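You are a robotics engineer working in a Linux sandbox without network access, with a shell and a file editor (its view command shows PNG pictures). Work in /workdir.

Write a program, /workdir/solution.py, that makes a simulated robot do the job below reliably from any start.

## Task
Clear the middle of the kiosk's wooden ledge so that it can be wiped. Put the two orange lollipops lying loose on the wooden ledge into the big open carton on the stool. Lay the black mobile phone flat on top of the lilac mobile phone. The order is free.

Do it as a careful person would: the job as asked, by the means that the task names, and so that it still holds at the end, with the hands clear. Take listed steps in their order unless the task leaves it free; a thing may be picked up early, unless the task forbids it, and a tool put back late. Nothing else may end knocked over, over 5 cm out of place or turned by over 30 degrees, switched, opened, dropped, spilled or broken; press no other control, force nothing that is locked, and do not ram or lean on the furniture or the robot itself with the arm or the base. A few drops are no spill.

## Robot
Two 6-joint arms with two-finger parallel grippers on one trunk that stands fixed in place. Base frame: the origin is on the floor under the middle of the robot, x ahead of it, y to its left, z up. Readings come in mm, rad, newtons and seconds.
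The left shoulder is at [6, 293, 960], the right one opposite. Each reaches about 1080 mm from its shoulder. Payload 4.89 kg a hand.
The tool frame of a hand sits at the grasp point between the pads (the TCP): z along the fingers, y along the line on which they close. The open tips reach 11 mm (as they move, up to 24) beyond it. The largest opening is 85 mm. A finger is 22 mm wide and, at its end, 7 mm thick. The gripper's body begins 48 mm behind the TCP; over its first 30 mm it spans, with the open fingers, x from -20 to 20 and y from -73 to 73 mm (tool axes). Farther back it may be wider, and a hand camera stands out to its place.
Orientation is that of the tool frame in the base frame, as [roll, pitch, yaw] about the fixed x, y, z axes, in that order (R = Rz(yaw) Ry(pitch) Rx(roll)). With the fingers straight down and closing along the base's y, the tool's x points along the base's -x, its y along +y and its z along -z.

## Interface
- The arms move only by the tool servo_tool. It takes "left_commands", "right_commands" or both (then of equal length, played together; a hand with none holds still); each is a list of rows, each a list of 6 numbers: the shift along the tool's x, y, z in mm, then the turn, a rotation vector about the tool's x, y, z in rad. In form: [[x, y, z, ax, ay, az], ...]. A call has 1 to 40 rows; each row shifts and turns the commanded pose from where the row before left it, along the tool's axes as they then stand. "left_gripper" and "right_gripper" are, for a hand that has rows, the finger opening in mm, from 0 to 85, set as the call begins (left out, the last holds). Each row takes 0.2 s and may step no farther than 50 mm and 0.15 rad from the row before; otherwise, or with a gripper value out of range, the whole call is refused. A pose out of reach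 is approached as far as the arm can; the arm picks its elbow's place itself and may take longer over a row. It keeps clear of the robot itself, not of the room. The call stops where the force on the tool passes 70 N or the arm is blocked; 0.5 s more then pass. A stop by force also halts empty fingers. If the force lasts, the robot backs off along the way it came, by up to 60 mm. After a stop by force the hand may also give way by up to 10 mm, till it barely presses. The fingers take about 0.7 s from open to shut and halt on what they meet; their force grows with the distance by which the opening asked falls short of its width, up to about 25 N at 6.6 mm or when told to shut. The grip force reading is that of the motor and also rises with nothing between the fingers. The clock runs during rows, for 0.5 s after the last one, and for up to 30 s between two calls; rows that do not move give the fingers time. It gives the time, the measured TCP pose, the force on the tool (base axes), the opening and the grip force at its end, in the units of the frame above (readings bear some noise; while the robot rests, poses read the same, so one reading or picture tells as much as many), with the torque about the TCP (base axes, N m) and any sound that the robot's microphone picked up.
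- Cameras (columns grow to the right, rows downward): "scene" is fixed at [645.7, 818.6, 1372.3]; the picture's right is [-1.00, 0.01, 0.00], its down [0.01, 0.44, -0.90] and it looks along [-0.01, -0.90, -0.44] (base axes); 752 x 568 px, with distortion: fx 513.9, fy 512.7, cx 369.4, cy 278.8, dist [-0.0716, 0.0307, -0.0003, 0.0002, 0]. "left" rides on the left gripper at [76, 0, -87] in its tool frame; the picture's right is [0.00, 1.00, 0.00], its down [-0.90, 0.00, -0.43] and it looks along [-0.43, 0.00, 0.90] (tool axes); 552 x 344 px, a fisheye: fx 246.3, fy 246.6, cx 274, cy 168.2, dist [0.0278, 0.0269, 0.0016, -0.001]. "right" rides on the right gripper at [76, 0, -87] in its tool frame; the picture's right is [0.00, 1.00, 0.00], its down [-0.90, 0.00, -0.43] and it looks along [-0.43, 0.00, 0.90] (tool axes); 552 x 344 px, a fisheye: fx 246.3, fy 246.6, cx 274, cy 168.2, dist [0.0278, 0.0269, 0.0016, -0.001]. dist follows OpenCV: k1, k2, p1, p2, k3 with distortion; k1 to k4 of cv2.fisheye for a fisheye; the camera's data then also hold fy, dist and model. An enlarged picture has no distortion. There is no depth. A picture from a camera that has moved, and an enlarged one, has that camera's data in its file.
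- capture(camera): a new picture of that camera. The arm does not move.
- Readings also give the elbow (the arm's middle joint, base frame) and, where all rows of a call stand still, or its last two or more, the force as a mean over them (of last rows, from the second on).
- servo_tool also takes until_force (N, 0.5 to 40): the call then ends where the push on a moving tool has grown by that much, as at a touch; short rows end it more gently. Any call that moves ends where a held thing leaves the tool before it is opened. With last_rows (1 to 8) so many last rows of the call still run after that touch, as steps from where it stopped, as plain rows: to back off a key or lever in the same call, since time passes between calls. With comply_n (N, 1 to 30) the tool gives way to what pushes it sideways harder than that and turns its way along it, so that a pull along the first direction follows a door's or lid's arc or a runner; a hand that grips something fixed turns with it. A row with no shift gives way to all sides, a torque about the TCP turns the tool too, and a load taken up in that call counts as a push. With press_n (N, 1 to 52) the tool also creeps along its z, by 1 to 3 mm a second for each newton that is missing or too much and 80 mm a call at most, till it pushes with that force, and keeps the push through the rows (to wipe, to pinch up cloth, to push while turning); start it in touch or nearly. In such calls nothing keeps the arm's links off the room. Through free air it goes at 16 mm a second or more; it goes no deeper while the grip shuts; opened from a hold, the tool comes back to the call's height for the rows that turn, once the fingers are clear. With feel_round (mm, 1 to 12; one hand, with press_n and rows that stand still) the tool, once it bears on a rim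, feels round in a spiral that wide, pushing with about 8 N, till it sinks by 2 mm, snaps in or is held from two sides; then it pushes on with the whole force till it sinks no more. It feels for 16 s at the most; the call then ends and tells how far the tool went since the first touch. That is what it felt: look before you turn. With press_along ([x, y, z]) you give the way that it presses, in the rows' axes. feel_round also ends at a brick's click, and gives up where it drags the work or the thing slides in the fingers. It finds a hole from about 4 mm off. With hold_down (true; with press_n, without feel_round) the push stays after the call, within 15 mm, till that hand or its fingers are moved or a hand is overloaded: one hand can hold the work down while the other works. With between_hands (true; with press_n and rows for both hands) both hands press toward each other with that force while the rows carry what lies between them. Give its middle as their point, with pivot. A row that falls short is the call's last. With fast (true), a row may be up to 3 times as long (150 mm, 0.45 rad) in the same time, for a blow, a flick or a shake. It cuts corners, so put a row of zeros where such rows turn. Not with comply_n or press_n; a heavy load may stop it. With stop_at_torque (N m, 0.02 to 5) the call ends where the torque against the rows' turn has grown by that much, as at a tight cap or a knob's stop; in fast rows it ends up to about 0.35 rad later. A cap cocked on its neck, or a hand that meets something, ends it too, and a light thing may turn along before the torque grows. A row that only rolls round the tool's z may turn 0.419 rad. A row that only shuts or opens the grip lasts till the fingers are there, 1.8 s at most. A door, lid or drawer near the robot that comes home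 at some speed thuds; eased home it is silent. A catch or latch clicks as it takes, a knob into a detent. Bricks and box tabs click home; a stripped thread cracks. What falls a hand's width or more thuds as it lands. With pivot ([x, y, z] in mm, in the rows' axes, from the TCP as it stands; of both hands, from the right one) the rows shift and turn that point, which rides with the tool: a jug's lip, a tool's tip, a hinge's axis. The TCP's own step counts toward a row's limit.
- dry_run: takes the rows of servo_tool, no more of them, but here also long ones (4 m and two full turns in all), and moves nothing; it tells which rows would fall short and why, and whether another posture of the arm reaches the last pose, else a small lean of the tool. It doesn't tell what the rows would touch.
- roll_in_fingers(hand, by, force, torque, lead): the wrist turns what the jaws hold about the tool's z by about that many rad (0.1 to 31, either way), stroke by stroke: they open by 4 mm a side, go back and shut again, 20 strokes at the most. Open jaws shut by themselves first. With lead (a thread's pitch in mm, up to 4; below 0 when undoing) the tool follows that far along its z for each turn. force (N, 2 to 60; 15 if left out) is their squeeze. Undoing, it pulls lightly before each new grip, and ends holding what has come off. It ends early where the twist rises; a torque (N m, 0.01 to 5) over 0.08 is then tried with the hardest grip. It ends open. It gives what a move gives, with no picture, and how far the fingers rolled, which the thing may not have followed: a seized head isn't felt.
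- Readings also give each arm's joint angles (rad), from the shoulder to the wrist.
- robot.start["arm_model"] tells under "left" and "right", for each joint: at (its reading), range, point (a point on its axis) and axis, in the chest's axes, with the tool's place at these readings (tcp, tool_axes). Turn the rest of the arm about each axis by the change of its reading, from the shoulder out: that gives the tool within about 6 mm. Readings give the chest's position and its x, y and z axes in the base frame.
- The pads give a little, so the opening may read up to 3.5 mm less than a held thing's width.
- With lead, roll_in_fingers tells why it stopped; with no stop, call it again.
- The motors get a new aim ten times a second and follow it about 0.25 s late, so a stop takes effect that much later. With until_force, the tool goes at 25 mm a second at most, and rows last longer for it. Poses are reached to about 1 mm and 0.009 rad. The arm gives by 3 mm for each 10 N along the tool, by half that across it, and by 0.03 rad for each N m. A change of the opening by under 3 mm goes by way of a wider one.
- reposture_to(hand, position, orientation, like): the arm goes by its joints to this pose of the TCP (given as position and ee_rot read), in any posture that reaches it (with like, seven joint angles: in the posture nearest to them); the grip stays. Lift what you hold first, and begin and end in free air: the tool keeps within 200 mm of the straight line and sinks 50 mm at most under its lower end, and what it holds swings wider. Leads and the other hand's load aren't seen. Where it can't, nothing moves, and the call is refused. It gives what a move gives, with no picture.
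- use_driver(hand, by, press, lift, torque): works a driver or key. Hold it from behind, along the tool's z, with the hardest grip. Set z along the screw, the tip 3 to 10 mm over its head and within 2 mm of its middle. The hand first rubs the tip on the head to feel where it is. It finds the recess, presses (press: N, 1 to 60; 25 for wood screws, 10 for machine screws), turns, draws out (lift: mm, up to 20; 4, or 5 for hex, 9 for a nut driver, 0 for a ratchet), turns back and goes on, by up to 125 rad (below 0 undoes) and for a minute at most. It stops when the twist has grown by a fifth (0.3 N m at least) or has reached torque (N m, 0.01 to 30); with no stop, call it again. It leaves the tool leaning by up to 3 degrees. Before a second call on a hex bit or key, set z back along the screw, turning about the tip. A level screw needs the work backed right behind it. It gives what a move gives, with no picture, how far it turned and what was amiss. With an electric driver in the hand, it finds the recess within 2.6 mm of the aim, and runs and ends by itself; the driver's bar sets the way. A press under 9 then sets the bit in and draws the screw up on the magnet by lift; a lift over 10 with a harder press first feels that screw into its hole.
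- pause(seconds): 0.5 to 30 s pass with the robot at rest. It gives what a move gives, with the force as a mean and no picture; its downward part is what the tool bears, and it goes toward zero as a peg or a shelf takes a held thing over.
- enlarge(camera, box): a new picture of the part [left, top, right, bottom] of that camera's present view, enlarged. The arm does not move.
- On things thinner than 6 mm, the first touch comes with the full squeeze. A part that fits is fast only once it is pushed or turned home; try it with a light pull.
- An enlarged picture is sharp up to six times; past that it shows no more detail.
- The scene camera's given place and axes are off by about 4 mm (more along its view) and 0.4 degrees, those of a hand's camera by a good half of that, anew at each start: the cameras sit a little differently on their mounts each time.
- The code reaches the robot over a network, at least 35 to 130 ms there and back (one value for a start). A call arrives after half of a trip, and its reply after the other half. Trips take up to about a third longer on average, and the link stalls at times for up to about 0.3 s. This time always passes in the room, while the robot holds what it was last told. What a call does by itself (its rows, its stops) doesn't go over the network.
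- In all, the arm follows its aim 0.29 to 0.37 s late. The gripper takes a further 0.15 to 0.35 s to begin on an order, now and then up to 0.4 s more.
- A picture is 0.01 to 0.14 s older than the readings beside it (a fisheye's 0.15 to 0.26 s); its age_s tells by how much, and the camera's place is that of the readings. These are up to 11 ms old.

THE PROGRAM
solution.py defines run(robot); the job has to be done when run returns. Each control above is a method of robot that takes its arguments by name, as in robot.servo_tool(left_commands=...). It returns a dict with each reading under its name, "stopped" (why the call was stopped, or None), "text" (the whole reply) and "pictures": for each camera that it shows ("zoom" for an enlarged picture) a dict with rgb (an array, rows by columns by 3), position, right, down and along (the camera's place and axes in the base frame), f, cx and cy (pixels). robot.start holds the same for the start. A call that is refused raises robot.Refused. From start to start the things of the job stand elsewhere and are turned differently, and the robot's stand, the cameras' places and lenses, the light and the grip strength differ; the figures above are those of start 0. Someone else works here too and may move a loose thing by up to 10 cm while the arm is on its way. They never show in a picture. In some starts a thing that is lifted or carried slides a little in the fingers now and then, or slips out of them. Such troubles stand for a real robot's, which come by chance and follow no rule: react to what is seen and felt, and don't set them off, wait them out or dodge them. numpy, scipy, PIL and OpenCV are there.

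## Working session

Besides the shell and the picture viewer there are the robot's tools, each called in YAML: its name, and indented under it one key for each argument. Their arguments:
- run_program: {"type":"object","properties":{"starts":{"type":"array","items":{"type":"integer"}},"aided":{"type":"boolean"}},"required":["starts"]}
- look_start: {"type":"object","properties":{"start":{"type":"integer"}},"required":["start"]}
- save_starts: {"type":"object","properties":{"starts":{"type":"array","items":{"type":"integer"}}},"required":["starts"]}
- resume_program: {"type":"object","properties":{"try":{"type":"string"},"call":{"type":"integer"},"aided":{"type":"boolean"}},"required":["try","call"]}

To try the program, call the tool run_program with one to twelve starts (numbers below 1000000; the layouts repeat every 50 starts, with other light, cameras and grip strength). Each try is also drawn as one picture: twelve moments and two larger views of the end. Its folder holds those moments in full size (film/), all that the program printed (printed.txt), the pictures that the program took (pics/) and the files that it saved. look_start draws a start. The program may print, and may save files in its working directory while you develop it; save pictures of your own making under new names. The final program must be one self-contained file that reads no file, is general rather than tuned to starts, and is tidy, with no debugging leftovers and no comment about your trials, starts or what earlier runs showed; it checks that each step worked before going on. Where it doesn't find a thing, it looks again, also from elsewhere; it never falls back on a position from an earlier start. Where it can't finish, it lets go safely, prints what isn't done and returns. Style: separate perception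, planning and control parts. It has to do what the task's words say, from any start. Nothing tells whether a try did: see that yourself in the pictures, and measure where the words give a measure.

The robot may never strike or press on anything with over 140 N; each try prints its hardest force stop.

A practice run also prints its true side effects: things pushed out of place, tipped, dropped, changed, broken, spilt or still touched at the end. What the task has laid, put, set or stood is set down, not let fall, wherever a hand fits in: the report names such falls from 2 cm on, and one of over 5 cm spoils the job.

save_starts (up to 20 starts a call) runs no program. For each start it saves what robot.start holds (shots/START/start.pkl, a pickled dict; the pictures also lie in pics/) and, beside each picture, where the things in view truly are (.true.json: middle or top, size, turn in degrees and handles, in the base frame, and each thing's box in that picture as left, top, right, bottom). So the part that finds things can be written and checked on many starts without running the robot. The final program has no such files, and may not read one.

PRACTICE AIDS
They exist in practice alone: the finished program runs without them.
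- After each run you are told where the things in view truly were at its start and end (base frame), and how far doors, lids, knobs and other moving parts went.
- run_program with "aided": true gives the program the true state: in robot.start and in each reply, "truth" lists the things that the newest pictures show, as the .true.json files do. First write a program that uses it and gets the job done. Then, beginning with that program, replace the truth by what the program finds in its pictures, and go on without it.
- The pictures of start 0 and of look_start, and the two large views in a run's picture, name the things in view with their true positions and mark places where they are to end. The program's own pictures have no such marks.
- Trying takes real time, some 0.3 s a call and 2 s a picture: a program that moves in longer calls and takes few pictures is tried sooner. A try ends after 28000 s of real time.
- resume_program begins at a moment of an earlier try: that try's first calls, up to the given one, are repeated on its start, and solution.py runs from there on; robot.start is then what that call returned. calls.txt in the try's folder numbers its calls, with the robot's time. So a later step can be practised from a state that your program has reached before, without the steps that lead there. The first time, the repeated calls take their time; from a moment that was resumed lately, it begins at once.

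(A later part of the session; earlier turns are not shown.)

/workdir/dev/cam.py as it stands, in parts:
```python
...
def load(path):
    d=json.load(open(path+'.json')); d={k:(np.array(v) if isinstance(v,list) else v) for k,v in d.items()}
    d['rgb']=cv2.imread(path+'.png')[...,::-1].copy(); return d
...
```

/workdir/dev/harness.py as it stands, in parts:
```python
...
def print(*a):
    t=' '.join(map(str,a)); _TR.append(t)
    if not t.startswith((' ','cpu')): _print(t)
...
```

```bash
cd /workdir; cat dev/harness.py dev/stubs.py dev/build.sh dev/cam.py dev/sheet.py dev/t5.py; ls runs/007_start4 runs/007_start4/film shots/0; cat runs/007_start4/printed.txt; cat runs/007_start4/trace.txt | cut -c1-260
```

```text
# ======================= practice harness (not part of the final program) ==============
import pickle as _pk, time as _tm
_print=print; _TR=[]
def print(*a):
    t=' '.join(map(str,a)); _TR.append(t)
    if not t.startswith((' ','cpu')): _print(t)
_LOG=[]; _ST={'truth':[], 'known':{}}
class _Rec:
    def __init__(s,r): s._r=r; s.start=r.start; s.Refused=r.Refused
    def __getattr__(s,n):
        f=getattr(s._r,n)
        def g(**k):
            r=f(**k); _ST['n']=_ST.get('n',0)+1
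            if n=='capture': _ST['truth']=r.get('truth') or []
            elif n=='servo_tool':
                h='left' if 'left_commands' in k else 'right'
                print('  #%d t%.1f %s rows%d'%(_ST['n'],r['clock'],h,len(k[h+'_commands'])),{a:b for a,b in k.items() if 'commands' not in a and a!='press_along'},r[h+'_position'],'w',r[h+'_grip_width'],'gf',r[h+'_gripper_force'],'F',r[h+'_contact_force'],(r['stopped'] or '')[11:70],[(a,r[a]) for a in r if 'reach' in a or 'sound' in a or 'heard' in a])
            return r
        return g
_look=Hand.look
def _look2(self):
    import sys
    v=_look(self); v.truth=_ST['truth']; f=sys._getframe(1); tag=f.f_code.co_name+'<'+f.f_back.f_code.co_name
    _LOG.append(dict(picture=dict(v.picture),position=self.pose.position,axes=self.pose.axes,opening=self.opening,truth=v.truth,tag=tag,load=self.load,call=_ST['n']))
    print(' LOOK',len(_LOG)-1,tag,[(t['name'][:3],*t.get('centre',t.get('top')),t.get('yaw'),t.get('tilt')) for t in v.truth if t['name']=='mobile phone' or (t['name']=='lollipop' and t['centre'][1]<380)])
    return v
Hand.look=_look2
_run=run
def run(robot):
    try: _run(_Rec(robot))
    finally: _pk.dump(_LOG,open('log.pkl','wb')); print('cpu',_tm.process_time()); open('trace.txt','w').write('\n'.join(_TR).replace('.0,',',').replace('.0)',')'))
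def _all(v): return v.truth
def _off():
    return _ST['off']
def find_carton(v):
    t=[t for t in v.truth if t['name']=='big carton' and 'top' in t]
    if not t: return None
    _ST.setdefault('off',np.array(t[0]['top'][:2])-[634,36]); y=(t[0]['yaw']+90)*DEG
    return Carton(np.array(t[0]['top'][:2])-90*unit(y),y)
def find_ledge(v): return Ledge(850+_off()[0],-308+_off()[1])
def find_lollipops(v,l): return [Lollipop(np.array(t['centre'][:2])-35*unit(t['yaw']*DEG),t['yaw']*DEG) for t in v.truth if t['name']=='lollipop' and 930<t['centre'][2]<955 and t['centre'][1]<l.right+660]
def find_lollipops_near(v,p,z): return []
def shows_lollipop(v,p): return True
def _ph(v): return [Phone(np.array(t['centre'][:2]),wrapped((t['yaw']+90)*DEG,np.pi),930. if t['centre'][2]<939 else 939.) for t in v.truth if t['name']=='mobile phone']
def _bright(v,p): return np.median(v.sample(at_height(p.centre+np.outer(np.linspace(-70,70,15),unit(p.yaw)),p.top)[None])[0][...,2])>130
def find_lilac_phone(v,l): return next((p for p in _ph(v) if _bright(v,p)),None)
def find_black_phone(v,l,li): return max((p for p in _ph(v) if not _bright(v,p) and (p.bottom>930 or li is None or length(p.centre-li.centre)>20)),key=lambda p:p.bottom,default=None)
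cd /workdir; cat src/a_common.py src/b_perception.py src/c_planning.py src/d_plans.py src/e_control.py > dev/core.py; cat dev/core.py "$@" > solution.py
import numpy as np, cv2, json, pickle
def load(path):
    d=json.load(open(path+'.json')); d={k:(np.array(v) if isinstance(v,list) else v) for k,v in d.items()}
    d['rgb']=cv2.imread(path+'.png')[...,::-1].copy(); return d
def axes(c): return np.array([c['right'],c['down'],c['along']])
def project(c,P):
    P=np.asarray(P,float); q=(P-c['position'])@axes(c).T
    x,y,z=q[...,0],q[...,1],q[...,2]; m=c.get('model')
    if m=='fisheye':
        r=np.hypot(x,y)+1e-9; t=np.arctan2(r,z); k=c['dist']; t2=t*t
        td=t*(1+t2*(k[0]+t2*(k[1]+t2*(k[2]+t2*k[3])))); u,v=x/r*td,y/r*td
    else:
        u,v=x/z,y/z
        if m=='radial':
            k=c['dist']; r2=u*u+v*v; s=1+r2*(k[0]+r2*(k[1]+r2*k[4]))
            u,v=u*s+2*k[2]*u*v+k[3]*(r2+2*u*u), v*s+k[2]*(r2+2*v*v)+2*k[3]*u*v
    return np.stack([c['f']*u+c['cx'],c.get('fy',c['f'])*v+c['cy']],-1)
def ray(c,px):
    px=np.asarray(px,float); u=(px[...,0]-c['cx'])/c['f']; v=(px[...,1]-c['cy'])/c.get('fy',c['f']); m=c.get('model')
    if m=='fisheye':
        td=np.hypot(u,v)+1e-9; t=td.copy(); k=c['dist']
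        for _ in range(20): t2=t*t; t=td/(1+t2*(k[0]+t2*(k[1]+t2*(k[2]+t2*k[3]))))
        d=np.stack([u/td*np.sin(t),v/td*np.sin(t),np.cos(t)],-1)
    else:
        if m=='radial':
            k=c['dist']; a,b=u,v
            for _ in range(20): r2=a*a+b*b; s=1+r2*(k[0]+r2*k[1]); a,b=u/s,v/s
            u,v=a,b
        d=np.stack([u,v,np.ones_like(u)],-1); d/=np.linalg.norm(d,axis=-1,keepdims=True)
    return d@axes(c)
def on(c,px,val,ax=2):
    d=ray(c,px); return c['position']+d*((val-c['position'][ax])/d[...,ax])[...,None]
def tri(*obs):
    A=np.zeros((3,3));b=np.zeros(3)
    for c,px in obs:
        d=ray(c,px); M=np.eye(3)-np.outer(d,d); A+=M; b+=M@c['position']
    P=np.linalg.solve(A,b); return P.round(1),[np.round(project(c,P)-px,1) for c,px in obs]
def ortho(c,z,x0,x1,y0,y1,s=1.0,grid=50):
    xs=np.arange(x0,x1,s);ys=np.arange(y0,y1,s); X,Y=np.meshgrid(xs,ys,indexing='ij')
    m=project(c,np.stack([X,Y,X*0+z],-1)).astype(np.float32)
    im=cv2.remap(c['rgb'],m[...,0],m[...,1],cv2.INTER_CUBIC)[...,::-1].copy()
    if grid:
        for x in range(int(np.ceil(x0/grid)*grid),int(x1),grid):
            for y in range(int(np.ceil(y0/grid)*grid),int(y1),grid): cv2.drawMarker(im,(int((y-y0)/s),int((x-x0)/s)),(0,255,0),0,5)
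            cv2.putText(im,str(x),(0,int((x-x0)/s)),0,.4,(0,255,0))
        for y in range(int(np.ceil(y0/grid)*grid),int(y1),grid): cv2.putText(im,str(y),(int((y-y0)/s)-10,10),0,.4,(0,255,0))
    return im
import sys, cv2, numpy as np
out=sys.argv[1]; cols=int(sys.argv[2]); w=int(sys.argv[3]); fs=sys.argv[4:]
ims=[]
for f in fs:
    im=cv2.imread(f); im=cv2.resize(im,(w,int(im.shape[0]*w/im.shape[1])),interpolation=cv2.INTER_CUBIC if w>im.shape[1] else cv2.INTER_AREA)
    cv2.putText(im,f.split('/')[-1][:-4]+(' '+f.split('/')[1] if f.startswith('runs') else ''),(3,12),0,0.4,(0,255,255),1); ims.append(im)
rows=[]
for k in range(0,len(ims),cols):
    a=ims[k:k+cols]; h=max(i.shape[0] for i in a)
    a=[np.pad(i,((0,h-i.shape[0]),(0,0),(0,0))) for i in a]
    while len(a)<cols:a.append(a[0]*0)
    rows.append(np.hstack(a))
cv2.imwrite(out,np.vstack(rows))
import sys,pickle,time,json; sys.path.insert(0,'dev')
exec(open('src/a_common.py').read()+open('src/c_planning.py').read()+open('src/d_plans.py').read())
rng=np.random.default_rng(0)
for s in map(int,sys.argv[1:]):
    st=pickle.load(open(f'shots/{s}/start.pkl','rb')); R=Arm('right',st); L=Arm('left',st)
    t=json.load(open(f'shots/{s}/pics/000_scene.true.json'))['things']
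    o=np.array(t[1]['top'][:2])-[634,36]
    ph=[Phone(np.array(x['centre'][:2]),wrapped((x['yaw']+90)*DEG,np.pi)) for x in t[3:5]]
    lo=[Lollipop(np.array(x['centre'][:2])-35*unit(x['yaw']*DEG),x['yaw']*DEG) for x in (t[0],t[2])]
    sc=Scene(Carton(np.array([546,20])+o,10*DEG),Ledge(850+o[0],-308+o[1]),ph[0],ph[1],lo)
    t0=time.time(); now=parking_pose(L,Pose(np.array(st['left_position']),Rotation.from_euler('xyz',st['left_ee_rot']).as_matrix())); out=f'{s} {o} '
    if s<6:
      while sc.lollipops:
        (c,g),l=min(((plan_lollipop_grasp(L,now,l,sc),l) for l in sc.lollipops),key=lambda x:x[0][0])
        d=plan_lollipop_laying(g,l,sc.carton,[]); out+=f'[w{g.width} lean{np.degrees(np.arccos(-g.pose.axes[2,2])):.0f} drop{d.position.round()} z{d.axes[:,2].round(2)} {clearance(L,d[None],20,carton_obstacles(sc.carton)).round()}]'
        sc.lollipops=[x for x in sc.lollipops if x is not l]
    sc.lollipops=[]
    lay=plan_layings(R,sc); best=min(l.cost for l in lay); lay=[l for l in lay if l.cost<=best+7]
    out+=f' best {best:.1f} n{len(lay)} t{time.time()-t0:.1f}'; sp=None
    for k in range(8):
        out+=f' ({sc.black.centre[0]-o[0]:.0f},{sc.black.centre[1]-o[1]:.0f},{sc.black.yaw/DEG:.0f})'
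        g=plan_phone_grasp(R,sc,lay)
        if g: out+=f' TAKE lean{g[1].lean/DEG:.0f} {g[1].camera_ahead} cost{g[1].cost:.1f}'; break
        sp=sp or SlidePlanner(R,sc,lay)
        k=sp.plan([R,L],sc.black); sp.visited.append(sc.black)
        if k is None: out+=' FAIL'; break
        a,b=k.path[0],k.path[-1]; turn=Rotation.from_matrix(b.axes@a.axes.T).as_rotvec()[2]
        c=b.to_base(a.to_tool(at_height(sc.black.centre,939))[None])[0,:2]
        out+=f' {k.arm.name[0]}{k.opening:.0f}/{np.degrees(np.arccos(-a.axes[2,2])):.0f}'
        sc.black=Phone(c+rng.normal(0,2,2),sc.black.yaw+turn*rng.uniform(.7,1))
    print(out,f't{time.time()-t0:.1f}',flush=True)
runs/007_start4:
calls.txt
film
film.png
log.pkl
pics
printed.txt
solution.py
trace.txt

runs/007_start4/film:
00_0s.png
01_21s.png
02_43s.png
03_61s.png
04_84s.png
05_104s.png
06_129s.png
07_154s.png
08_192s.png
09_226s.png
10_265s.png
11_308s.png

shots/0:
pics
start.pkl
Trying again: the black phone cannot be brought within grasp
Trying again: the black phone cannot be brought within grasp
Trying again: the black phone cannot be brought within grasp
Trying again: the black phone cannot be brought within grasp
Trying again: the black phone cannot be brought within grasp
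Trying again: the black phone cannot be brought within grasp
Trying again: the black phone cannot be brought within grasp
Trying again: the black phone cannot be brought within grasp
  #1 t3.0 right rows11 {} [487.2, -390.5, 1261.9] w 85.1 gf 0.1 F [0.5, 0, 0.2]  []
  #2 t9.2 left rows27 {} [628.8, 50.4, 1209.9] w 85.1 gf 0.0 F [0.3, -0.4, -0.7]  []
 LOOK 0 view_from<locate_furniture [('lol', 984, 191, 939, -15, 8), ('lol', 965, 147, 939, -30, 8), ('mob', 1001, 1, 934, -4, 0), ('mob', 995, -195, 934, -90, 0)]
  #5 t13.5 left rows12 {} [904.9, 30.2, 1089.8] w 85.1 gf 0.1 F [0.6, 0.8, -0.9]  []
 LOOK 1 view_from<locate_furniture [('lol', 984, 191, 939, -15, 8), ('lol', 965, 147, 939, -30, 8), ('mob', 1001, 1, 934, -4, 0), ('mob', 995, -195, 934, -90, 0)]
  #8 t16.3 left rows4 {} [928.5, 110.1, 1068.9] w 85.1 gf 0.1 F [0.2, 0.7, 0.3]  []
 LOOK 2 view_from<survey [('lol', 984, 191, 939, -15, 8), ('lol', 965, 147, 939, -30, 8), ('mob', 1001, 1, 934, -4, 0), ('mob', 995, -195, 934, -90, 0)]
  #11 t19.6 left rows6 {} [946.7, 207.6, 1013.2] w 85.1 gf 0.1 F [0, -0.1, 0.4]  []
 LOOK 3 hover_over<take_lollipop [('lol', 984, 191, 939, -15, 8), ('lol', 965, 147, 939, -30, 8), ('mob', 1001, 1, 934, -4, 0), ('mob', 995, -195, 934, -90, 0)]
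  #14 t22.3 left rows1 {'left_gripper': 46.0} [946.7, 207.2, 1013.2] w 46.6 gf 0.1 F [0, -0.3, -0.1]  []
  #15 t23.5 left rows2 {} [945.7, 207.1, 999.2] w 46.6 gf 0.0 F [0.4, -0.1, -0.3]  []
  #16 t27.9 left rows17 {'until_force': 4.0} [946.3, 206.6, 961.7] w 46.6 gf 0.0 F [0.3, 0.1, 1.4] row 17 (left hand): the force on the tool changed by as muc []
  #17 t28.9 left rows1 {} [946.2, 207, 961.9] w 46.6 gf 0.1 F [-0.9, 0.5, 1.6]  []
  #18 t30.9 left rows1 {'left_gripper': 0.0} [946.2, 207.1, 962.1] w 29.6 gf 34.5 F [0.6, 0.1, 1.0]  []
  #20 t36.6 left rows16 {} [686.8, 47.9, 1064.8] w 28.3 gf 35.0 F [-0.2, 0.1, -0.6]  []
 LOOK 4 lay_lollipop<lollipop_step [('lol', 714, 78, 1038, 47, 31), ('lol', 965, 147, 939, -30, 8), ('mob', 1001, 1, 934, -4, 0), ('mob', 995, -195, 934, -90, 0), ('lol', 813, -30, 694, -168, 8)]
  #23 t40.8 left rows11 {} [685.7, 48.5, 738.1] w 28.3 gf 34.8 F [0.3, -0.7, -0.1]  []
  #24 t43.4 left rows17 {'until_force': 4.0} [686.1, 48.3, 720.7] w 28.3 gf 34.8 F [0.2, 0.2, 0.6] row 10 (left hand): the force on the tool changed by as muc []
  #25 t44.8 left rows1 {'left_gripper': 46.0} [686, 48.3, 720.7] w 46.0 gf 0.0 F [-0.3, -0.1, 0.2]  []
  #26 t46.3 left rows4 {} [686.6, 49.3, 769.1] w 46.0 gf 0.1 F [-0.3, 0, 0.7]  []
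 LOOK 5 lay_lollipop<lollipop_step [('lol', 714, 77, 694, 49, 46), ('lol', 965, 147, 939, -30, 8), ('mob', 1001, 1, 934, -4, 0), ('mob', 995, -195, 934, -90, 0), ('lol', 813, -30, 694, -168, 8)]
  #29 t50.3 left rows10 {} [687.1, 49.5, 1065.6] w 46.0 gf 0.1 F [0.4, 0.2, 0.1]  []
  #30 t53.2 left rows11 {} [929.2, 112, 1070.8] w 46.0 gf 0.1 F [0, -1.3, 0.2]  []
  #31 t54.8 left rows1 {'left_gripper': 85.0} [929.4, 112.1, 1070.9] w 84.9 gf 0.0 F [0.3, 0.3, 0.5]  []
 LOOK 6 view_from<survey [('lol', 714, 77, 694, 49, 46), ('lol', 965, 147, 939, -30, 8), ('mob', 1001, 1, 934, -4, 0), ('mob', 995, -195, 934, -90, 0)]
  #34 t61.2 left rows22 {} [929.9, 165.9, 1005.3] w 84.9 gf 0.2 F [-0.6, 0.9, -0.1]  []
 LOOK 7 hover_over<take_lollipop [('lol', 714, 77, 694, 49, 46), ('lol', 965, 147, 939, -30, 8), ('mob', 1001, 1, 934, -4, 0), ('mob', 995, -195, 934, -90, 0)]
  #37 t64.2 left rows1 {'left_gripper': 46.0} [929.9, 165.9, 1005.3] w 46.1 gf 0.2 F [0.1, -0.4, 0.6]  []
  #38 t65.4 left rows2 {} [932.5, 165.1, 989.3] w 46.1 gf 0.1 F [-0.3, 0, 0.1]  []
  #39 t69.6 left rows17 {'until_force': 4.0} [933.4, 165.8, 953.9] w 46.1 gf 0.1 F [0, 0, 1.6] row 17 (left hand): the force on the tool changed by as muc []
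  #40 t70.6 left rows1 {} [933.5, 164.3, 955.8] w 46.1 gf 0.0 F [-0.5, 0.4, -0.3]  []
  #41 t72.1 left rows1 {'left_gripper': 0.0} [933.4, 165, 955.7] w 28.5 gf 34.7 F [0, 0.4, 0.3]  []
  #43 t77.2 left rows13 {} [713.3, 20.8, 1058.4] w 27.9 gf 34.5 F [-0.5, 0.9, -0.1]  []
 LOOK 8 lay_lollipop<lollipop_step [('lol', 714, 77, 694, 49, 46), ('lol', 744, 2, 1041, -36, 20), ('mob', 1001, 1, 934, -4, 0), ('mob', 995, -195, 934, -90, 0), ('lol', 813, -30, 694, -168, 8)]
  #46 t81.3 left rows11 {} [712.8, 18.6, 728.9] w 27.9 gf 34.9 F [0.7, -1.5, 0.3]  []
  #47 t83.7 left rows16 {'until_force': 4.0} [713.8, 19.9, 714.3] w 27.9 gf 35.0 F [-0.6, 0.2, 1.6] row 9 (left hand): the force on the tool changed by as much []
  #48 t85.1 left rows1 {'left_gripper': 46.0} [712.8, 19.9, 714.7] w 46.2 gf 0.1 F [0.4, 0.2, 2.2]  []
  #49 t86.7 left rows4 {} [712.9, 20.2, 758.8] w 46.2 gf 0.0 F [-0.2, 0.8, -0.8]  []
 LOOK 9 lay_lollipop<lollipop_step [('lol', 714, 77, 694, 49, 46), ('lol', 746, 4, 694, -40, 8), ('mob', 1001, 1, 934, -4, 0), ('mob', 995, -195, 934, -90, 0), ('lol', 813, -30, 694, -168, 8)]
  #52 t90.6 left rows10 {} [714.7, 20.9, 1057.8] w 46.2 gf 0.0 F [0.5, 0.2, -0.1]  []
  #53 t95.8 left rows22 {} [931, 111.8, 1069.1] w 46.2 gf 0.0 F [-0.2, 0.5, -0.9]  []
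  #54 t97.4 left rows1 {'left_gripper': 85.0} [930.9, 111.8, 1069.2] w 85.4 gf 0.0 F [0.5, 0.8, 0.3]  []
 LOOK 10 view_from<survey [('lol', 714, 77, 694, 49, 46), ('lol', 746, 4, 694, -40, 8), ('mob', 1001, 1, 934, -4, 0), ('mob', 995, -195, 934, -90, 0)]
  #57 t103.5 left rows21 {} [488.8, 392.6, 1261.9] w 85.4 gf 0.1 F [0.3, 0.2, -0.3]  []
  #58 t110.7 right rows32 {} [929.5, -108.1, 1068.6] w 85.1 gf 0.0 F [0.2, 0.5, -0.6]  []
 LOOK 11 view_from<survey [('lol', 714, 77, 694, 49, 46), ('lol', 746, 4, 694, -40, 8), ('mob', 1001, 1, 934, -4, 0), ('mob', 995, -195, 934, -90, 0)]
  #61 t117.8 right rows22 {} [999, -1.6, 1009.8] w 85.1 gf 0.1 F [-0.1, 0.5, -0.5]  []
 LOOK 12 hover_over<confirm_phone [('lol', 714, 77, 694, 49, 46), ('lol', 746, 4, 694, -40, 8), ('mob', 1001, 1, 934, -4, 0), ('mob', 995, -195, 934, -90, 0)]
  #64 t120.4 right rows1 {'right_gripper': 65.0} [999, -1.6, 1009.8] w 65.2 gf 0.1 F [-0.8, -0.3, -0.2]  []
  #65 t122.0 right rows4 {} [999.1, -1.9, 968.0] w 65.2 gf 0.2 F [-0.2, 0.1, -0.5]  []
  #66 t123.8 right rows5 {'until_force': 4.0} [997.7, -1.9, 959.0] w 65.2 gf 1.0 F [0.7, 0.4, 0.8] row 5 (right hand): the force on the tool changed by as muc []
  #67 t128.8 right rows21 {'press_n': 14.0} [983.3, -63.6, 950.5] w 68.9 gf 6.6 F [1.8, 6.9, 14.1]  []
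  #68 t130.6 right rows4 {} [982.6, -66.5, 956.6] w 65.9 gf 0.0 F [-0.9, 1.4, 3.5] row 4 (right hand): the held thing left the tool; the comma []
  #69 t131.8 right rows2 {} [984.1, -63.9, 963.9] w 65.3 gf 0.1 F [0.9, -0.8, 0.9]  []
  #70 t133.1 right rows3 {} [984.5, -66.6, 1008.5] w 65.3 gf 0.1 F [0.3, 0.1, -0.5]  []
  #71 t134.5 right rows1 {'right_gripper': 85.0} [984.5, -66.6, 1008.6] w 85.2 gf 0.1 F [0.1, 0.8, 1.0]  []
 LOOK 13 hover_over<slide_phone [('lol', 714, 77, 694, 49, 46), ('lol', 746, 4, 694, -40, 8), ('mob', 990, -110, 934, -4, 0), ('mob', 990, -235, 934, -93, 0)]
  #74 t141.1 right rows22 {} [987.9, -113.5, 1013.2] w 85.2 gf 0.1 F [-0.4, 0.8, 0.1]  []
 LOOK 14 hover_over<confirm_phone [('lol', 714, 77, 694, 49, 46), ('lol', 746, 4, 694, -40, 8), ('mob', 990, -110, 934, -4, 0), ('mob', 990, -235, 934, -93, 0)]
  #77 t143.7 right rows1 {'right_gripper': 45.0} [987.7, -113.4, 1013.3] w 45.2 gf 0.1 F [0.8, 0.3, -0.1]  []
  #78 t145.2 right rows4 {} [988.2, -114.2, 970.4] w 45.2 gf 0.0 F [0.3, 0.1, -0.5]  []
  #79 t147.1 right rows5 {'until_force': 4.0} [987.7, -114.5, 962.9] w 45.2 gf 0.0 F [0.7, 0.1, 1.4] row 5 (right hand): the force on the tool changed by as muc []
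  #80 t153.7 right rows29 {'press_n': 14.0} [990.7, 2.3, 962.6] w 46.3 gf 3.6 F [-1.7, -3.8, 13.4]  []
  #81 t154.8 right rows4 {} [990.6, 2.4, 963.0] w 45.1 gf 0.1 F [-1.1, -1.2, 0.8] row 3 (right hand): the held thing left the tool; the comma []
  #82 t156.2 right rows3 {} [991.2, 1.6, 977.0] w 45.1 gf 0.0 F [-0.2, 1.1, 0.7]  []
  #83 t157.6 right rows3 {} [991.2, 2.6, 1011.4] w 45.1 gf 0.1 F [0.2, 0, -0.5]  []
  #84 t159.5 right rows1 {'right_gripper': 85.0} [991.2, 2.6, 1011.6] w 85.3 gf 0.2 F [-0.3, 0.2, -0.8]  []
 LOOK 15 hover_over<slide_phone [('lol', 714, 77, 694, 49, 46), ('lol', 746, 4, 694, -40, 8), ('mob', 995, 1, 934, -36, 0), ('mob', 990, -235, 934, -93, 0)]
  #87 t169.6 right rows40 {} [986.1, -0.6, 1008.4] w 85.3 gf 0.1 F [-0.1, -0.7, -0.4]  []
  #88 t171.9 right rows8 {} [985.5, -3.1, 1009.5] w 85.3 gf 0.1 F [-0.3, -0.3, -1.3]  []
 LOOK 16 hover_over<confirm_phone [('lol', 714, 77, 694, 49, 46), ('lol', 746, 4, 694, -40, 8), ('mob', 995, 1, 934, -36, 0), ('mob', 990, -235, 934, -93, 0)]
  #91 t174.7 right rows1 {'right_gripper': 65.0} [985.4, -2.9, 1009.6] w 65.1 gf 0.1 F [0.3, -0.5, 0.2]  []
  #92 t176.2 right rows4 {} [991.4, 2, 967.0] w 65.1 gf 0.1 F [0.4, -0.1, 0.9]  []
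  #93 t178.1 right rows5 {'until_force': 4.0} [993.6, 0.7, 959.5] w 65.1 gf 0.2 F [-0.2, 0.7, 1.2] row 5 (right hand): the force on the tool changed by as muc []
  #94 t182.3 right rows17 {'press_n': 14.0} [992.9, -52.8, 959.0] w 66.4 gf 3.9 F [-0.9, 1.5, 14.7]  []
  #95 t183.9 right rows4 {} [993.7, -54.5, 961.2] w 65.2 gf 0.1 F [-0.3, -0.7, -0.2] row 4 (right hand): the held thing left the tool; the comma []
  #96 t185.3 right rows3 {} [992.8, -52.2, 973.9] w 65.2 gf 0.0 F [-0.6, -0.1, -0.7]  []
  #97 t186.7 right rows3 {} [994.2, -53.7, 1010.1] w 65.2 gf 0.2 F [0.3, -0.3, -0.5]  []
  #98 t188.2 right rows1 {'right_gripper': 85.0} [994.1, -53.6, 1010.0] w 85.3 gf 0.0 F [0.2, 0, -1.2]  []
 LOOK 17 hover_over<slide_phone [('lol', 714, 77, 694, 49, 46), ('lol', 746, 4, 694, -40, 8), ('mob', 994, -51, 934, -44, 0), ('mob', 990, -235, 934, -93, 0)]
  #101 t190.9 right rows3 {} [989.9, -54, 1004.3] w 85.3 gf 0.0 F [0.6, 0.3, 0.5]  []
 LOOK 18 hover_over<confirm_phone [('lol', 714, 77, 694, 49, 46), ('lol', 746, 4, 694, -40, 8), ('mob', 994, -51, 934, -44, 0), ('mob', 990, -235, 934, -93, 0)]
  #104 t193.8 right rows4 {} [996.1, -52.3, 961.2] w 85.3 gf 0.1 F [0.5, -0.1, 0.0]  []
  #105 t195.7 right rows5 {'until_force': 4.0} [995.6, -51.8, 954.2] w 85.3 gf 0.4 F [0.5, -0.3, 0.7] row 5 (right hand): the force on the tool changed by as muc []
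  #106 t197.7 right rows6 {'press_n': 14.0} [996.2, -52.2, 954.0] w 85.8 gf 1.1 F [-1.8, 2, 14.3]  []
  #107 t199.3 right rows4 {} [997.6, -54.3, 959.5] w 84.9 gf 0.1 F [-0.2, 0, -0.3]  []
  #108 t200.7 right rows3 {} [989.5, -59, 1003.5] w 84.9 gf 0.0 F [-0.5, -0.3, -0.9]  []
 LOOK 19 hover_over<slide_phone [('lol', 714, 77, 694, 49, 46), ('lol', 746, 4, 694, -40, 8), ('mob', 995, -52, 934, -44, 0), ('mob', 990, -235, 934, -93, 0)]
  #111 t203.1 right rows2 {} [991, -55, 1003.3] w 84.9 gf 0.1 F [1.2, -0.4, -0.2]  []
 LOOK 20 hover_over<confirm_phone [('lol', 714, 77, 694, 49, 46), ('lol', 746, 4, 694, -40, 8), ('mob', 995, -52, 934, -44, 0), ('mob', 990, -235, 934, -93, 0)]
  #114 t205.9 right rows4 {} [997.1, -52.2, 961.5] w 84.9 gf 0.1 F [0.3, -0.5, 0.1]  []
  #115 t208.0 right rows5 {'until_force': 4.0} [996.7, -52.1, 954.1] w 84.9 gf 0.7 F [1.1, -0.6, 1.1] row 5 (right hand): the force on the tool changed by as muc []
  #116 t209.9 right rows6 {'press_n': 14.0} [997, -53.2, 953.9] w 85.6 gf 1.3 F [2.3, 1, 14.1]  []
  #117 t211.5 right rows4 {} [997.9, -54.7, 959.4] w 85.4 gf 0.0 F [-0.5, 0.2, -0.5]  []
  #118 t212.9 right rows3 {} [988.3, -58.3, 1004.5] w 85.4 gf 0.1 F [0.6, 0.5, 0.0]  []
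 LOOK 21 hover_over<slide_phone [('lol', 714, 77, 694, 49, 46), ('lol', 746, 4, 694, -40, 8), ('mob', 994, -53, 934, -44, 0), ('mob', 990, -235, 934, -93, 0)]
  #121 t215.4 right rows2 {} [990.5, -55.5, 1003.9] w 85.4 gf 0.0 F [-0.3, 0.3, 0.2]  []
 LOOK 22 hover_over<confirm_phone [('lol', 714, 77, 694, 49, 46), ('lol', 746, 4, 694, -40, 8), ('mob', 994, -53, 934, -44, 0), ('mob', 990, -235, 934, -93, 0)]
  #124 t218.1 right rows4 {} [996.7, -52.4, 962.1] w 85.4 gf 0.0 F [0.1, 0.4, 0.3]  []
  #125 t220.0 right rows5 {'until_force': 4.0} [995.9, -53.1, 954.2] w 85.4 gf 0.3 F [0.6, -0.2, 1.1] row 5 (right hand): the force on the tool changed by as muc []
  #126 t222.0 right rows6 {'press_n': 14.0} [996.2, -53.1, 954.0] w 85.6 gf 0.9 F [-1.8, -0.4, 15.2]  []
  #127 t223.6 right rows4 {} [996.6, -54.1, 960.2] w 85.0 gf 0.1 F [-0.6, 0, 0.0]  []
  #128 t224.9 right rows3 {} [988.4, -58.8, 1003.2] w 85.0 gf 0.1 F [-0.7, 0, -0.6]  []
 LOOK 23 hover_over<slide_phone [('lol', 714, 77, 694, 49, 46), ('lol', 746, 4, 694, -40, 8), ('mob', 995, -53, 934, -44, 0), ('mob', 990, -235, 934, -93, 0)]
  #131 t227.4 right rows2 {} [991.9, -56, 1004.4] w 85.0 gf 0.0 F [0.3, -0.5, 0.2]  []
 LOOK 24 hover_over<confirm_phone [('lol', 714, 77, 694, 49, 46), ('lol', 746, 4, 694, -40, 8), ('mob', 995, -53, 934, -44, 0), ('mob', 990, -235, 934, -93, 0)]
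  #134 t230.2 right rows4 {} [997.2, -53, 961.7] w 85.0 gf 0.1 F [0.4, 0.1, -0.2]  []
  #135 t232.1 right rows5 {'until_force': 4.0} [997.5, -53.8, 954.3] w 85.0 gf 0.3 F [0.5, 0, 1.5] row 5 (right hand): the force on the tool changed by as muc []
  #136 t234.1 right rows6 {'press_n': 14.0} [997.5, -53.9, 954.1] w 85.4 gf 1.1 F [1.1, 1, 13.8]  []
  #137 t235.6 right rows4 {} [996.6, -54.5, 960.1] w 84.8 gf 0.0 F [0, 0.4, -0.1]  []
  #138 t237.0 right rows3 {} [988.5, -57.7, 1004.2] w 84.8 gf 0.0 F [0, 0.7, -0.7]  []
 LOOK 25 hover_over<slide_phone [('lol', 714, 77, 694, 49, 46), ('lol', 746, 4, 694, -40, 8), ('mob', 995, -53, 934, -44, 0), ('mob', 990, -235, 934, -93, 0)]
  #141 t239.6 right rows2 {} [991.4, -55.5, 1003.4] w 84.8 gf 0.1 F [0.6, -0.4, -0.4]  []
 LOOK 26 hover_over<confirm_phone [('lol', 714, 77, 694, 49, 46), ('lol', 746, 4, 694, -40, 8), ('mob', 995, -53, 934, -44, 0), ('mob', 990, -235, 934, -93, 0)]
  #144 t242.3 right rows4 {} [997.2, -53.4, 962.9] w 84.8 gf 0.1 F [-0.8, -0.3, -0.3]  []
  #145 t244.3 right rows5 {'until_force': 4.0} [997, -53.7, 954.3] w 84.8 gf 0.2 F [1.3, 0.2, 1.4] row 5 (right hand): the force on the tool changed by as muc []
  #146 t246.2 right rows6 {'press_n': 14.0} [997.2, -53.7, 954.0] w 85.3 gf 0.9 F [0.8, 0.2, 14.5]  []
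  #147 t247.8 right rows4 {} [997.2, -55.1, 959.2] w 85.2 gf 0.1 F [0.4, 0.3, 0.2]  []
  #148 t249.2 right rows3 {} [990, -58.5, 1005.0] w 85.2 gf 0.1 F [-0.4, -0.6, 0.1]  []
 LOOK 27 hover_over<slide_phone [('lol', 714, 77, 694, 49, 46), ('lol', 746, 4, 694, -40, 8), ('mob', 995, -53, 934, -44, 0), ('mob', 990, -235, 934, -93, 0)]
  #151 t251.7 right rows2 {} [991.3, -55.3, 1004.5] w 85.2 gf 0.1 F [0.8, -0.2, -0.1]  []
 LOOK 28 hover_over<confirm_phone [('lol', 714, 77, 694, 49, 46), ('lol', 746, 4, 694, -40, 8), ('mob', 995, -53, 934, -44, 0), ('mob', 990, -235, 934, -93, 0)]
  #154 t254.4 right rows4 {} [997.2, -53.5, 962.7] w 85.2 gf 0.1 F [0.8, -0.2, 0.8]  []
  #155 t256.4 right rows5 {'until_force': 4.0} [996.5, -53.3, 954.1] w 85.2 gf 0.5 F [-0.2, -0.2, 1.1] row 5 (right hand): the force on the tool changed by as muc []
  #156 t258.3 right rows6 {'press_n': 14.0} [996.7, -53.1, 954.0] w 85.5 gf 0.9 F [1.1, 1.6, 13.7]  []
  #157 t259.9 right rows4 {} [997.9, -54.6, 959.2] w 85.4 gf 0.1 F [-0.3, -0.3, -1.0]  []
  #158 t261.3 right rows3 {} [988.3, -57.4, 1003.9] w 85.4 gf 0.1 F [-0.2, 0.6, 0.2]  []
 LOOK 29 hover_over<slide_phone [('lol', 714, 77, 694, 49, 46), ('lol', 746, 4, 694, -40, 8), ('mob', 995, -53, 934, -44, 0), ('mob', 990, -235, 934, -93, 0)]
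  #161 t263.8 right rows2 {} [991.4, -55.3, 1004.8] w 85.4 gf 0.2 F [-0.1, -0.8, -0.5]  []
 LOOK 30 hover_over<confirm_phone [('lol', 714, 77, 694, 49, 46), ('lol', 746, 4, 694, -40, 8), ('mob', 995, -53, 934, -44, 0), ('mob', 990, -235, 934, -93, 0)]
  #164 t266.9 right rows4 {} [997.2, -53.3, 962.9] w 85.4 gf 0.0 F [0, -1, 0.9]  []
  #165 t268.9 right rows5 {'until_force': 4.0} [997, -53.6, 954.2] w 85.4 gf 0.3 F [-0.8, -0.8, 0.9] row 5 (right hand): the force on the tool changed by as muc []
  #166 t270.8 right rows6 {'press_n': 14.0} [997, -53.7, 954.1] w 85.7 gf 0.6 F [0.2, 1, 14.4]  []
  #167 t272.4 right rows4 {} [997, -54.1, 959.1] w 85.2 gf 0.1 F [0.4, 0, 0.2]  []
  #168 t273.8 right rows3 {} [988.3, -58.6, 1004.3] w 85.2 gf 0.0 F [-0.2, 0.5, 0.1]  []
 LOOK 31 hover_over<slide_phone [('lol', 714, 77, 694, 49, 46), ('lol', 746, 4, 694, -40, 8), ('mob', 995, -53, 934, -44, 0), ('mob', 990, -235, 934, -93, 0)]
Trying again: the black phone cannot be brought within grasp
  #171 t275.9 right rows1 {'right_gripper': 85.0} [988.2, -58.5, 1004.2] w 85.2 gf 0.1 F [1.1, -0.3, 0.0]  []
  #172 t277.8 right rows5 {} [928.8, -107.7, 1071.1] w 85.2 gf 0.1 F [-0.1, 0.1, -0.1]  []
 LOOK 32 view_from<survey [('lol', 714, 77, 694, 49, 46), ('lol', 746, 4, 694, -40, 8), ('mob', 995, -53, 934, -44, 0), ('mob', 990, -235, 934, -93, 0)]
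Trying again: the black phone cannot be brought within grasp
  #175 t280.4 right rows1 {'right_gripper': 85.0} [929.1, -107.5, 1071.0] w 85.2 gf 0.1 F [0.3, 0.1, -0.3]  []
  #176 t281.5 right rows2 {} [929.2, -107.5, 1070.1] w 85.2 gf 0.1 F [-0.5, -0.5, -0.9]  []
 LOOK 33 view_from<survey [('lol', 714, 77, 694, 49, 46), ('lol', 746, 4, 694, -40, 8), ('mob', 995, -53, 934, -44, 0), ('mob', 990, -235, 934, -93, 0)]
Trying again: the black phone cannot be brought within grasp
  #179 t284.2 right rows1 {'right_gripper': 85.0} [929.2, -107.5, 1070.1] w 85.2 gf 0.0 F [-0.5, -0.1, 0.1]  []
  #180 t285.3 right rows2 {} [930.2, -108.1, 1069.2] w 85.2 gf 0.0 F [-0.3, 0.1, 0.0]  []
 LOOK 34 view_from<survey [('lol', 714, 77, 694, 49, 46), ('lol', 746, 4, 694, -40, 8), ('mob', 995, -53, 934, -44, 0), ('mob', 990, -235, 934, -93, 0)]
Trying again: the black phone cannot be brought within grasp
  #183 t287.8 right rows1 {'right_gripper': 85.0} [930.1, -108.1, 1069.3] w 85.2 gf 0.1 F [-1.5, 0.1, -0.5]  []
  #184 t289.2 right rows2 {} [929.3, -108.6, 1068.9] w 85.2 gf 0.0 F [0.2, -0.2, -0.6]  []
 LOOK 35 view_from<survey [('lol', 714, 77, 694, 49, 46), ('lol', 746, 4, 694, -40, 8), ('mob', 995, -53, 934, -44, 0), ('mob', 990, -235, 934, -93, 0)]
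Trying again: the black phone cannot be brought within grasp
  #187 t291.6 right rows1 {'right_gripper': 85.0} [929.4, -108.8, 1069.0] w 85.2 gf 0.0 F [0.2, -0.5, 0.6]  []
  #188 t292.8 right rows2 {} [929.4, -108.6, 1068.9] w 85.2 gf 0.1 F [-0.1, 0.4, 0.0]  []
 LOOK 36 view_from<survey [('lol', 714, 77, 694, 49, 46), ('lol', 746, 4, 694, -40, 8), ('mob', 995, -53, 934, -44, 0), ('mob', 990, -235, 934, -93, 0)]
Trying again: the black phone cannot be brought within grasp
  #191 t295.3 right rows1 {'right_gripper': 85.0} [930, -108.6, 1068.9] w 85.2 gf 0.0 F [1.4, -0.7, 0.2]  []
  #192 t296.5 right rows2 {} [929.2, -107.7, 1070.1] w 85.2 gf 0.0 F [0.5, 0.2, 0.2]  []
 LOOK 37 view_from<survey [('lol', 714, 77, 694, 49, 46), ('lol', 746, 4, 694, -40, 8), ('mob', 995, -53, 934, -44, 0), ('mob', 990, -235, 934, -93, 0)]
Trying again: the black phone cannot be brought within grasp
  #195 t299.0 right rows1 {'right_gripper': 85.0} [929.2, -107.7, 1070.0] w 85.2 gf 0.0 F [0.1, -0.5, 0.7]  []
  #196 t300.2 right rows2 {} [929.2, -107.6, 1069.9] w 85.2 gf 0.1 F [0.2, 0.5, -0.3]  []
 LOOK 38 view_from<survey [('lol', 714, 77, 694, 49, 46), ('lol', 746, 4, 694, -40, 8), ('mob', 995, -53, 934, -44, 0), ('mob', 990, -235, 934, -93, 0)]
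Trying again: the black phone cannot be brought within grasp
  #199 t302.6 right rows1 {'right_gripper': 85.0} [929.2, -107.6, 1070.0] w 85.2 gf 0.0 F [0.5, 0.6, -0.5]  []
  #200 t307.6 right rows21 {} [487.9, -390.7, 1261.0] w 85.2 gf 0.0 F [1.3, 1.3, 0.0]  []
cpu 7.447507292
```

```bash
cd /workdir; cat > dev/lg.py <<'E'
import sys,pickle,cv2,numpy as np
# usage: lg.py out cols width run:idx,idx ...
out,cols,w=sys.argv[1],int(sys.argv[2]),int(sys.argv[3]); ims=[]
for a in sys.argv[4:]:
    r,ii=a.split(':'); L=pickle.load(open(f'runs/{r}/log.pkl','rb'))
    for i in (range(len(L)) if ii=='all' else map(int,ii.split(','))):
        e=L[i]; im=np.asarray(e['picture']['rgb'])[...,::-1].astype(np.uint8).copy()
        im=cv2.resize(im,(w,im.shape[0]*w//im.shape[1]),interpolation=cv2.INTER_CUBIC if w>im.shape[1] else cv2.INTER_AREA)
        cv2.putText(im,f'{r}:{i} {e["tag"]}',(3,12),0,.4,(0,255,255)); ims.append(im)
        z=e['axes'][:,2]
        if ii!='all': print(r,i,e['position'].round(),'lean',round(np.degrees(np.arccos(-z[2]))),'head',round(np.degrees(np.arctan2(z[1],z[0]))),'y',e['axes'][:,1].round(2),'cam',np.round(e['picture']['position']))
while len(ims)%cols: ims.append(ims[0]*0)
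cv2.imwrite(out,np.vstack([np.hstack(ims[k:k+cols]) for k in range(0,len(ims),cols)]))
E
python3 dev/lg.py dev/a.jpg 2 552 007_start4:11,12,13,17; sed -n 60,72p runs/007_start4/calls.txt | cut -c1-600
```

```text
007_start4 11 [ 930. -108. 1069.] lean 25 head 0 y [ 0. -1.  0.] cam [ 962. -107. 1180.]
007_start4 12 [ 999.   -2. 1010.] lean 42 head 45 y [-0.71  0.7  -0.  ] cam [ 918.  -83. 1024.]
007_start4 13 [ 984.  -67. 1009.] lean 42 head 9 y [-0.15  0.99  0.  ] cam [ 872.  -84. 1022.]
007_start4 17 [ 994.  -54. 1010.] lean 37 head -6 y [-0.1 -1.   0. ] cam [1002.  -54. 1125.]
60 111.8 s capture
61 117.8 s servo_tool
62 118.9 s pause
63 119.0 s capture
64 120.4 s servo_tool
65 122.0 s servo_tool
66 123.8 s servo_tool
67 128.8 s servo_tool
68 130.6 s servo_tool
69 131.8 s servo_tool
70 133.1 s servo_tool
71 134.5 s servo_tool
72 135.6 s pause
```

View /workdir/dev/a.jpg

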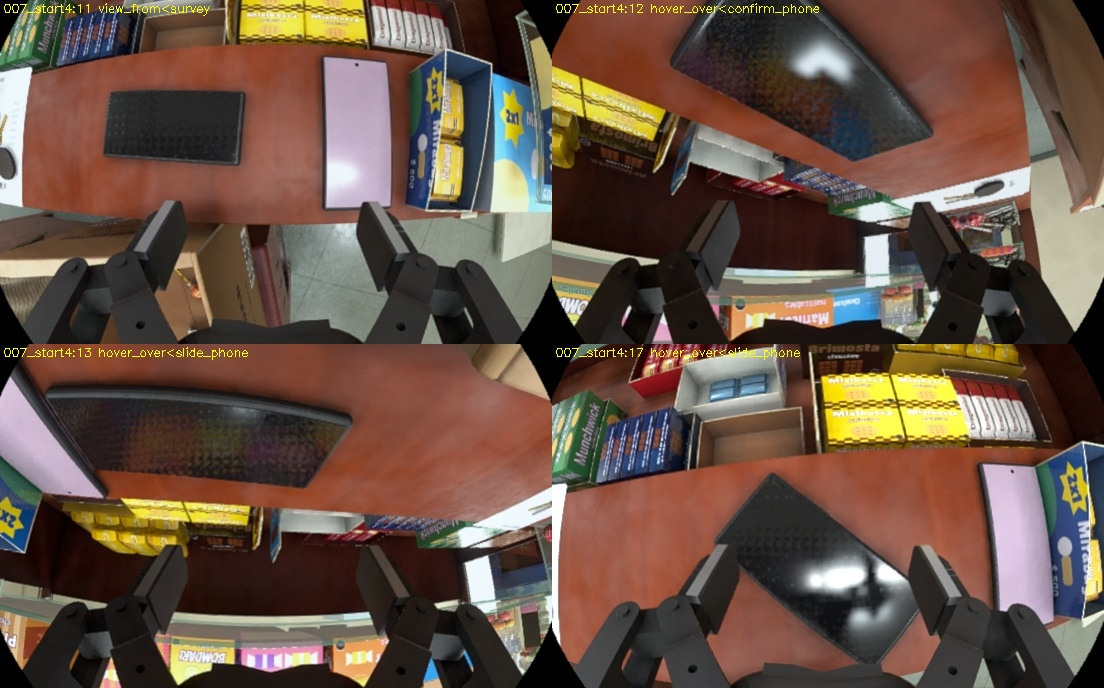

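```bash
cd /workdir; cat > solution.py <<'E'
def run(robot):
    r=robot.capture(camera="right")
    print([(t['name'],t.get('centre'),t.get('yaw'),t.get('tilt')) for t in r['truth'] if 'phone' in t['name']])
    print(robot.start['right_position'],robot.start['right_ee_rot'],robot.start['right_torque'])
E
```

```text
(no output)
```

resume_program:
  try: "007_start4"
  call: 66
  aided: true

```text
start 4: the program ran to its end; ended at 124 s after 1 calls; force stops 0; side effects: phone black is still touched; picture: runs/008_start4/film.png
truly, at the start (base frame, mm): lollipop middle [984.0, 191.0, 939.0], turned -15.0 degrees; big carton top [684.0, 86.0, 684.0], turned -80.0 degrees; lollipop middle [965.0, 147.0, 939.0], turned -30.0 degrees; mobile phone middle [1001.0, 1.0, 934.0], turned -4.0 degrees; mobile phone middle [995.0, -195.0, 934.0], turned -90.0 degrees; beige rag middle [752.0, 279.0, 923.0], its own corners [[676.0, 315.0, 807.0], [665.0, 233.0, 904.0], [824.0, 249.0, 879.0], [839.0, 299.0, 844.0]], 24% lying open
truly, at the end (base frame, mm): lollipop middle [714.0, 77.0, 694.0], turned 49.0 degrees; big carton top [684.0, 86.0, 684.0], turned -80.0 degrees; lollipop middle [746.0, 4.0, 694.0], turned -40.0 degrees; mobile phone middle [1033.0, -66.0, 934.0], turned -4.0 degrees; mobile phone middle [995.0, -195.0, 934.0], turned -90.0 degrees; brown chocolate tray middle [1136.0, 18.0, 857.0], turned -90.0 degrees; alfajor pack middle [1128.0, -107.0, 875.0], turned -90.0 degrees; chocolate tablet middle [1143.0, 112.0, 875.0], turned 0.0 degrees; chocolate tablet middle [1143.0, 134.0, 875.0], turned 0.0 degrees; alfajor pack middle [1172.0, -107.0, 875.0], turned -90.0 degrees; yellow alfajor tray middle [1150.0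, -144.0, 895.0], turned 180.0 degrees; chocolate tablet middle [1143.0, 155.0, 875.0], turned 0.0 degrees; alfajor pack middle [1128.0, -184.0, 875.0], turned -90.0 degrees; chocolate tablet middle [1143.0, 176.0, 875.0], turned 0.0 degrees; white gum tray middle [1235.0, 46.0, 892.0], turned 0.0 degrees; chocolate tablet middle [1143.0, 197.0, 875.0], turned 0.0 degrees
truly, parts that move: brass door key turns from -35 (shut) to 100 (open) degrees: -0 at the start, -0 to -0 on the way, -0 at the end; steel door key turns from -35 (shut) to 100 (open) degrees: 0 at the start, 0 to 0 on the way, 0 at the end
[('mobile phone', [1033.0, -66.0, 934.0], -4.0, 0), ('mobile phone', [995.0, -195.0, 934.0], -90.0, 0)]
[997.5, -1.7, 959.3] [-3.136, 0.733, -2.354] [-0.02, -0.02, -0.02]
```

resume_program:
  try: "007_start4"
  call: 64
  aided: true

```text
start 4: the program ran to its end; ended at 121 s after 1 calls; force stops 0; side effects: none; picture: runs/009_start4/film.png
truly, at the start (base frame, mm): lollipop middle [984.0, 191.0, 939.0], turned -15.0 degrees; big carton top [684.0, 86.0, 684.0], turned -80.0 degrees; lollipop middle [965.0, 147.0, 939.0], turned -30.0 degrees; mobile phone middle [1001.0, 1.0, 934.0], turned -4.0 degrees; mobile phone middle [995.0, -195.0, 934.0], turned -90.0 degrees; beige rag middle [752.0, 279.0, 923.0], its own corners [[676.0, 315.0, 807.0], [665.0, 233.0, 904.0], [824.0, 249.0, 879.0], [839.0, 299.0, 844.0]], 24% lying open
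truly, at the end (base frame, mm): lollipop middle [714.0, 77.0, 694.0], turned 49.0 degrees; big carton top [684.0, 86.0, 684.0], turned -80.0 degrees; lollipop middle [746.0, 4.0, 694.0], turned -40.0 degrees; mobile phone middle [1001.0, 1.0, 934.0], turned -4.0 degrees; mobile phone middle [995.0, -195.0, 934.0], turned -90.0 degrees; brown chocolate tray middle [1136.0, 18.0, 857.0], turned -90.0 degrees; alfajor pack middle [1128.0, -107.0, 875.0], turned -90.0 degrees; chocolate tablet middle [1143.0, 112.0, 875.0], turned 0.0 degrees; chocolate tablet middle [1143.0, 134.0, 875.0], turned 0.0 degrees; alfajor pack middle [1172.0, -107.0, 875.0], turned -90.0 degrees; yellow alfajor tray middle [1150.0, -144.0, 895.0], turned 180.0 degrees; chocolate tablet middle [1143.0, 155.0, 875.0], turned 0.0 degrees; alfajor pack middle [1128.0, -184.0, 875.0], turned -90.0 degrees; navy chocolate tray middle [1143.0, 155.0, 860.0], turned -90.0 degrees; chocolate tablet middle [1143.0, 176.0, 875.0], turned 0.0 degrees; black sour carton middle [1238.0, -22.0, 1170.0], turned -90.0 degrees
truly, parts that move: brass door key turns from -35 (shut) to 100 (open) degrees: -0 at the start, -0 to -0 on the way, -0 at the end; steel door key turns from -35 (shut) to 100 (open) degrees: 0 at the start, 0 to 0 on the way, 0 at the end
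[('mobile phone', [1001.0, 1.0, 934.0], -4.0, 0), ('mobile phone', [995.0, -195.0, 934.0], -90.0, 0)]
[998.7, -1.7, 1009.9] [-3.138, 0.735, -2.349] [-0.03, 0.01, -0.01]
```

```bash
cd /workdir; cat > dev/moves.py <<'E'
import sys,pickle,numpy as np,re
# print the looks at which the truth of phones / lollipops changed, and trouble lines
for r in sys.argv[1:]:
    print('==',r); last=None; prev=[]
    for l in open(f'runs/{r}/trace.txt'):
        l=l.rstrip()
        if l.startswith(' LOOK'):
            head,rest=l.split('[',1); now=set(eval('['+rest))
            if last is None: print(l); last=now
            else:
                new=[t for t in now-last if not any(t[0]==o[0] and max(abs(a-b) for a,b in zip(t[1:],o[1:]))<2 for o in last)]
                if new: print(head,'after',prev[-1].split()[0],new)
                last|=now
        elif l.startswith('  #'):
            prev.append(l)
            if 'blocked' in l or 'reach' in l or 'passed' in l or 'thud' in l: print(l[:260])
        else: print(l[:200])
E
python3 dev/moves.py 006_start0 007_start{1,2,3,5,7,9,12,14}
```

```text
== 006_start0Traceback (most recent call last):
  File "/workdir/dev/moves.py", line 5, in <module>
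    for l in open(f'runs/{r}/trace.txt'):
             ~~~~^^^^^^^^^^^^^^^^^^^^^^^
FileNotFoundError: [Errno 2] No such file or directory: 'runs/006_start0/trace.txt'
```

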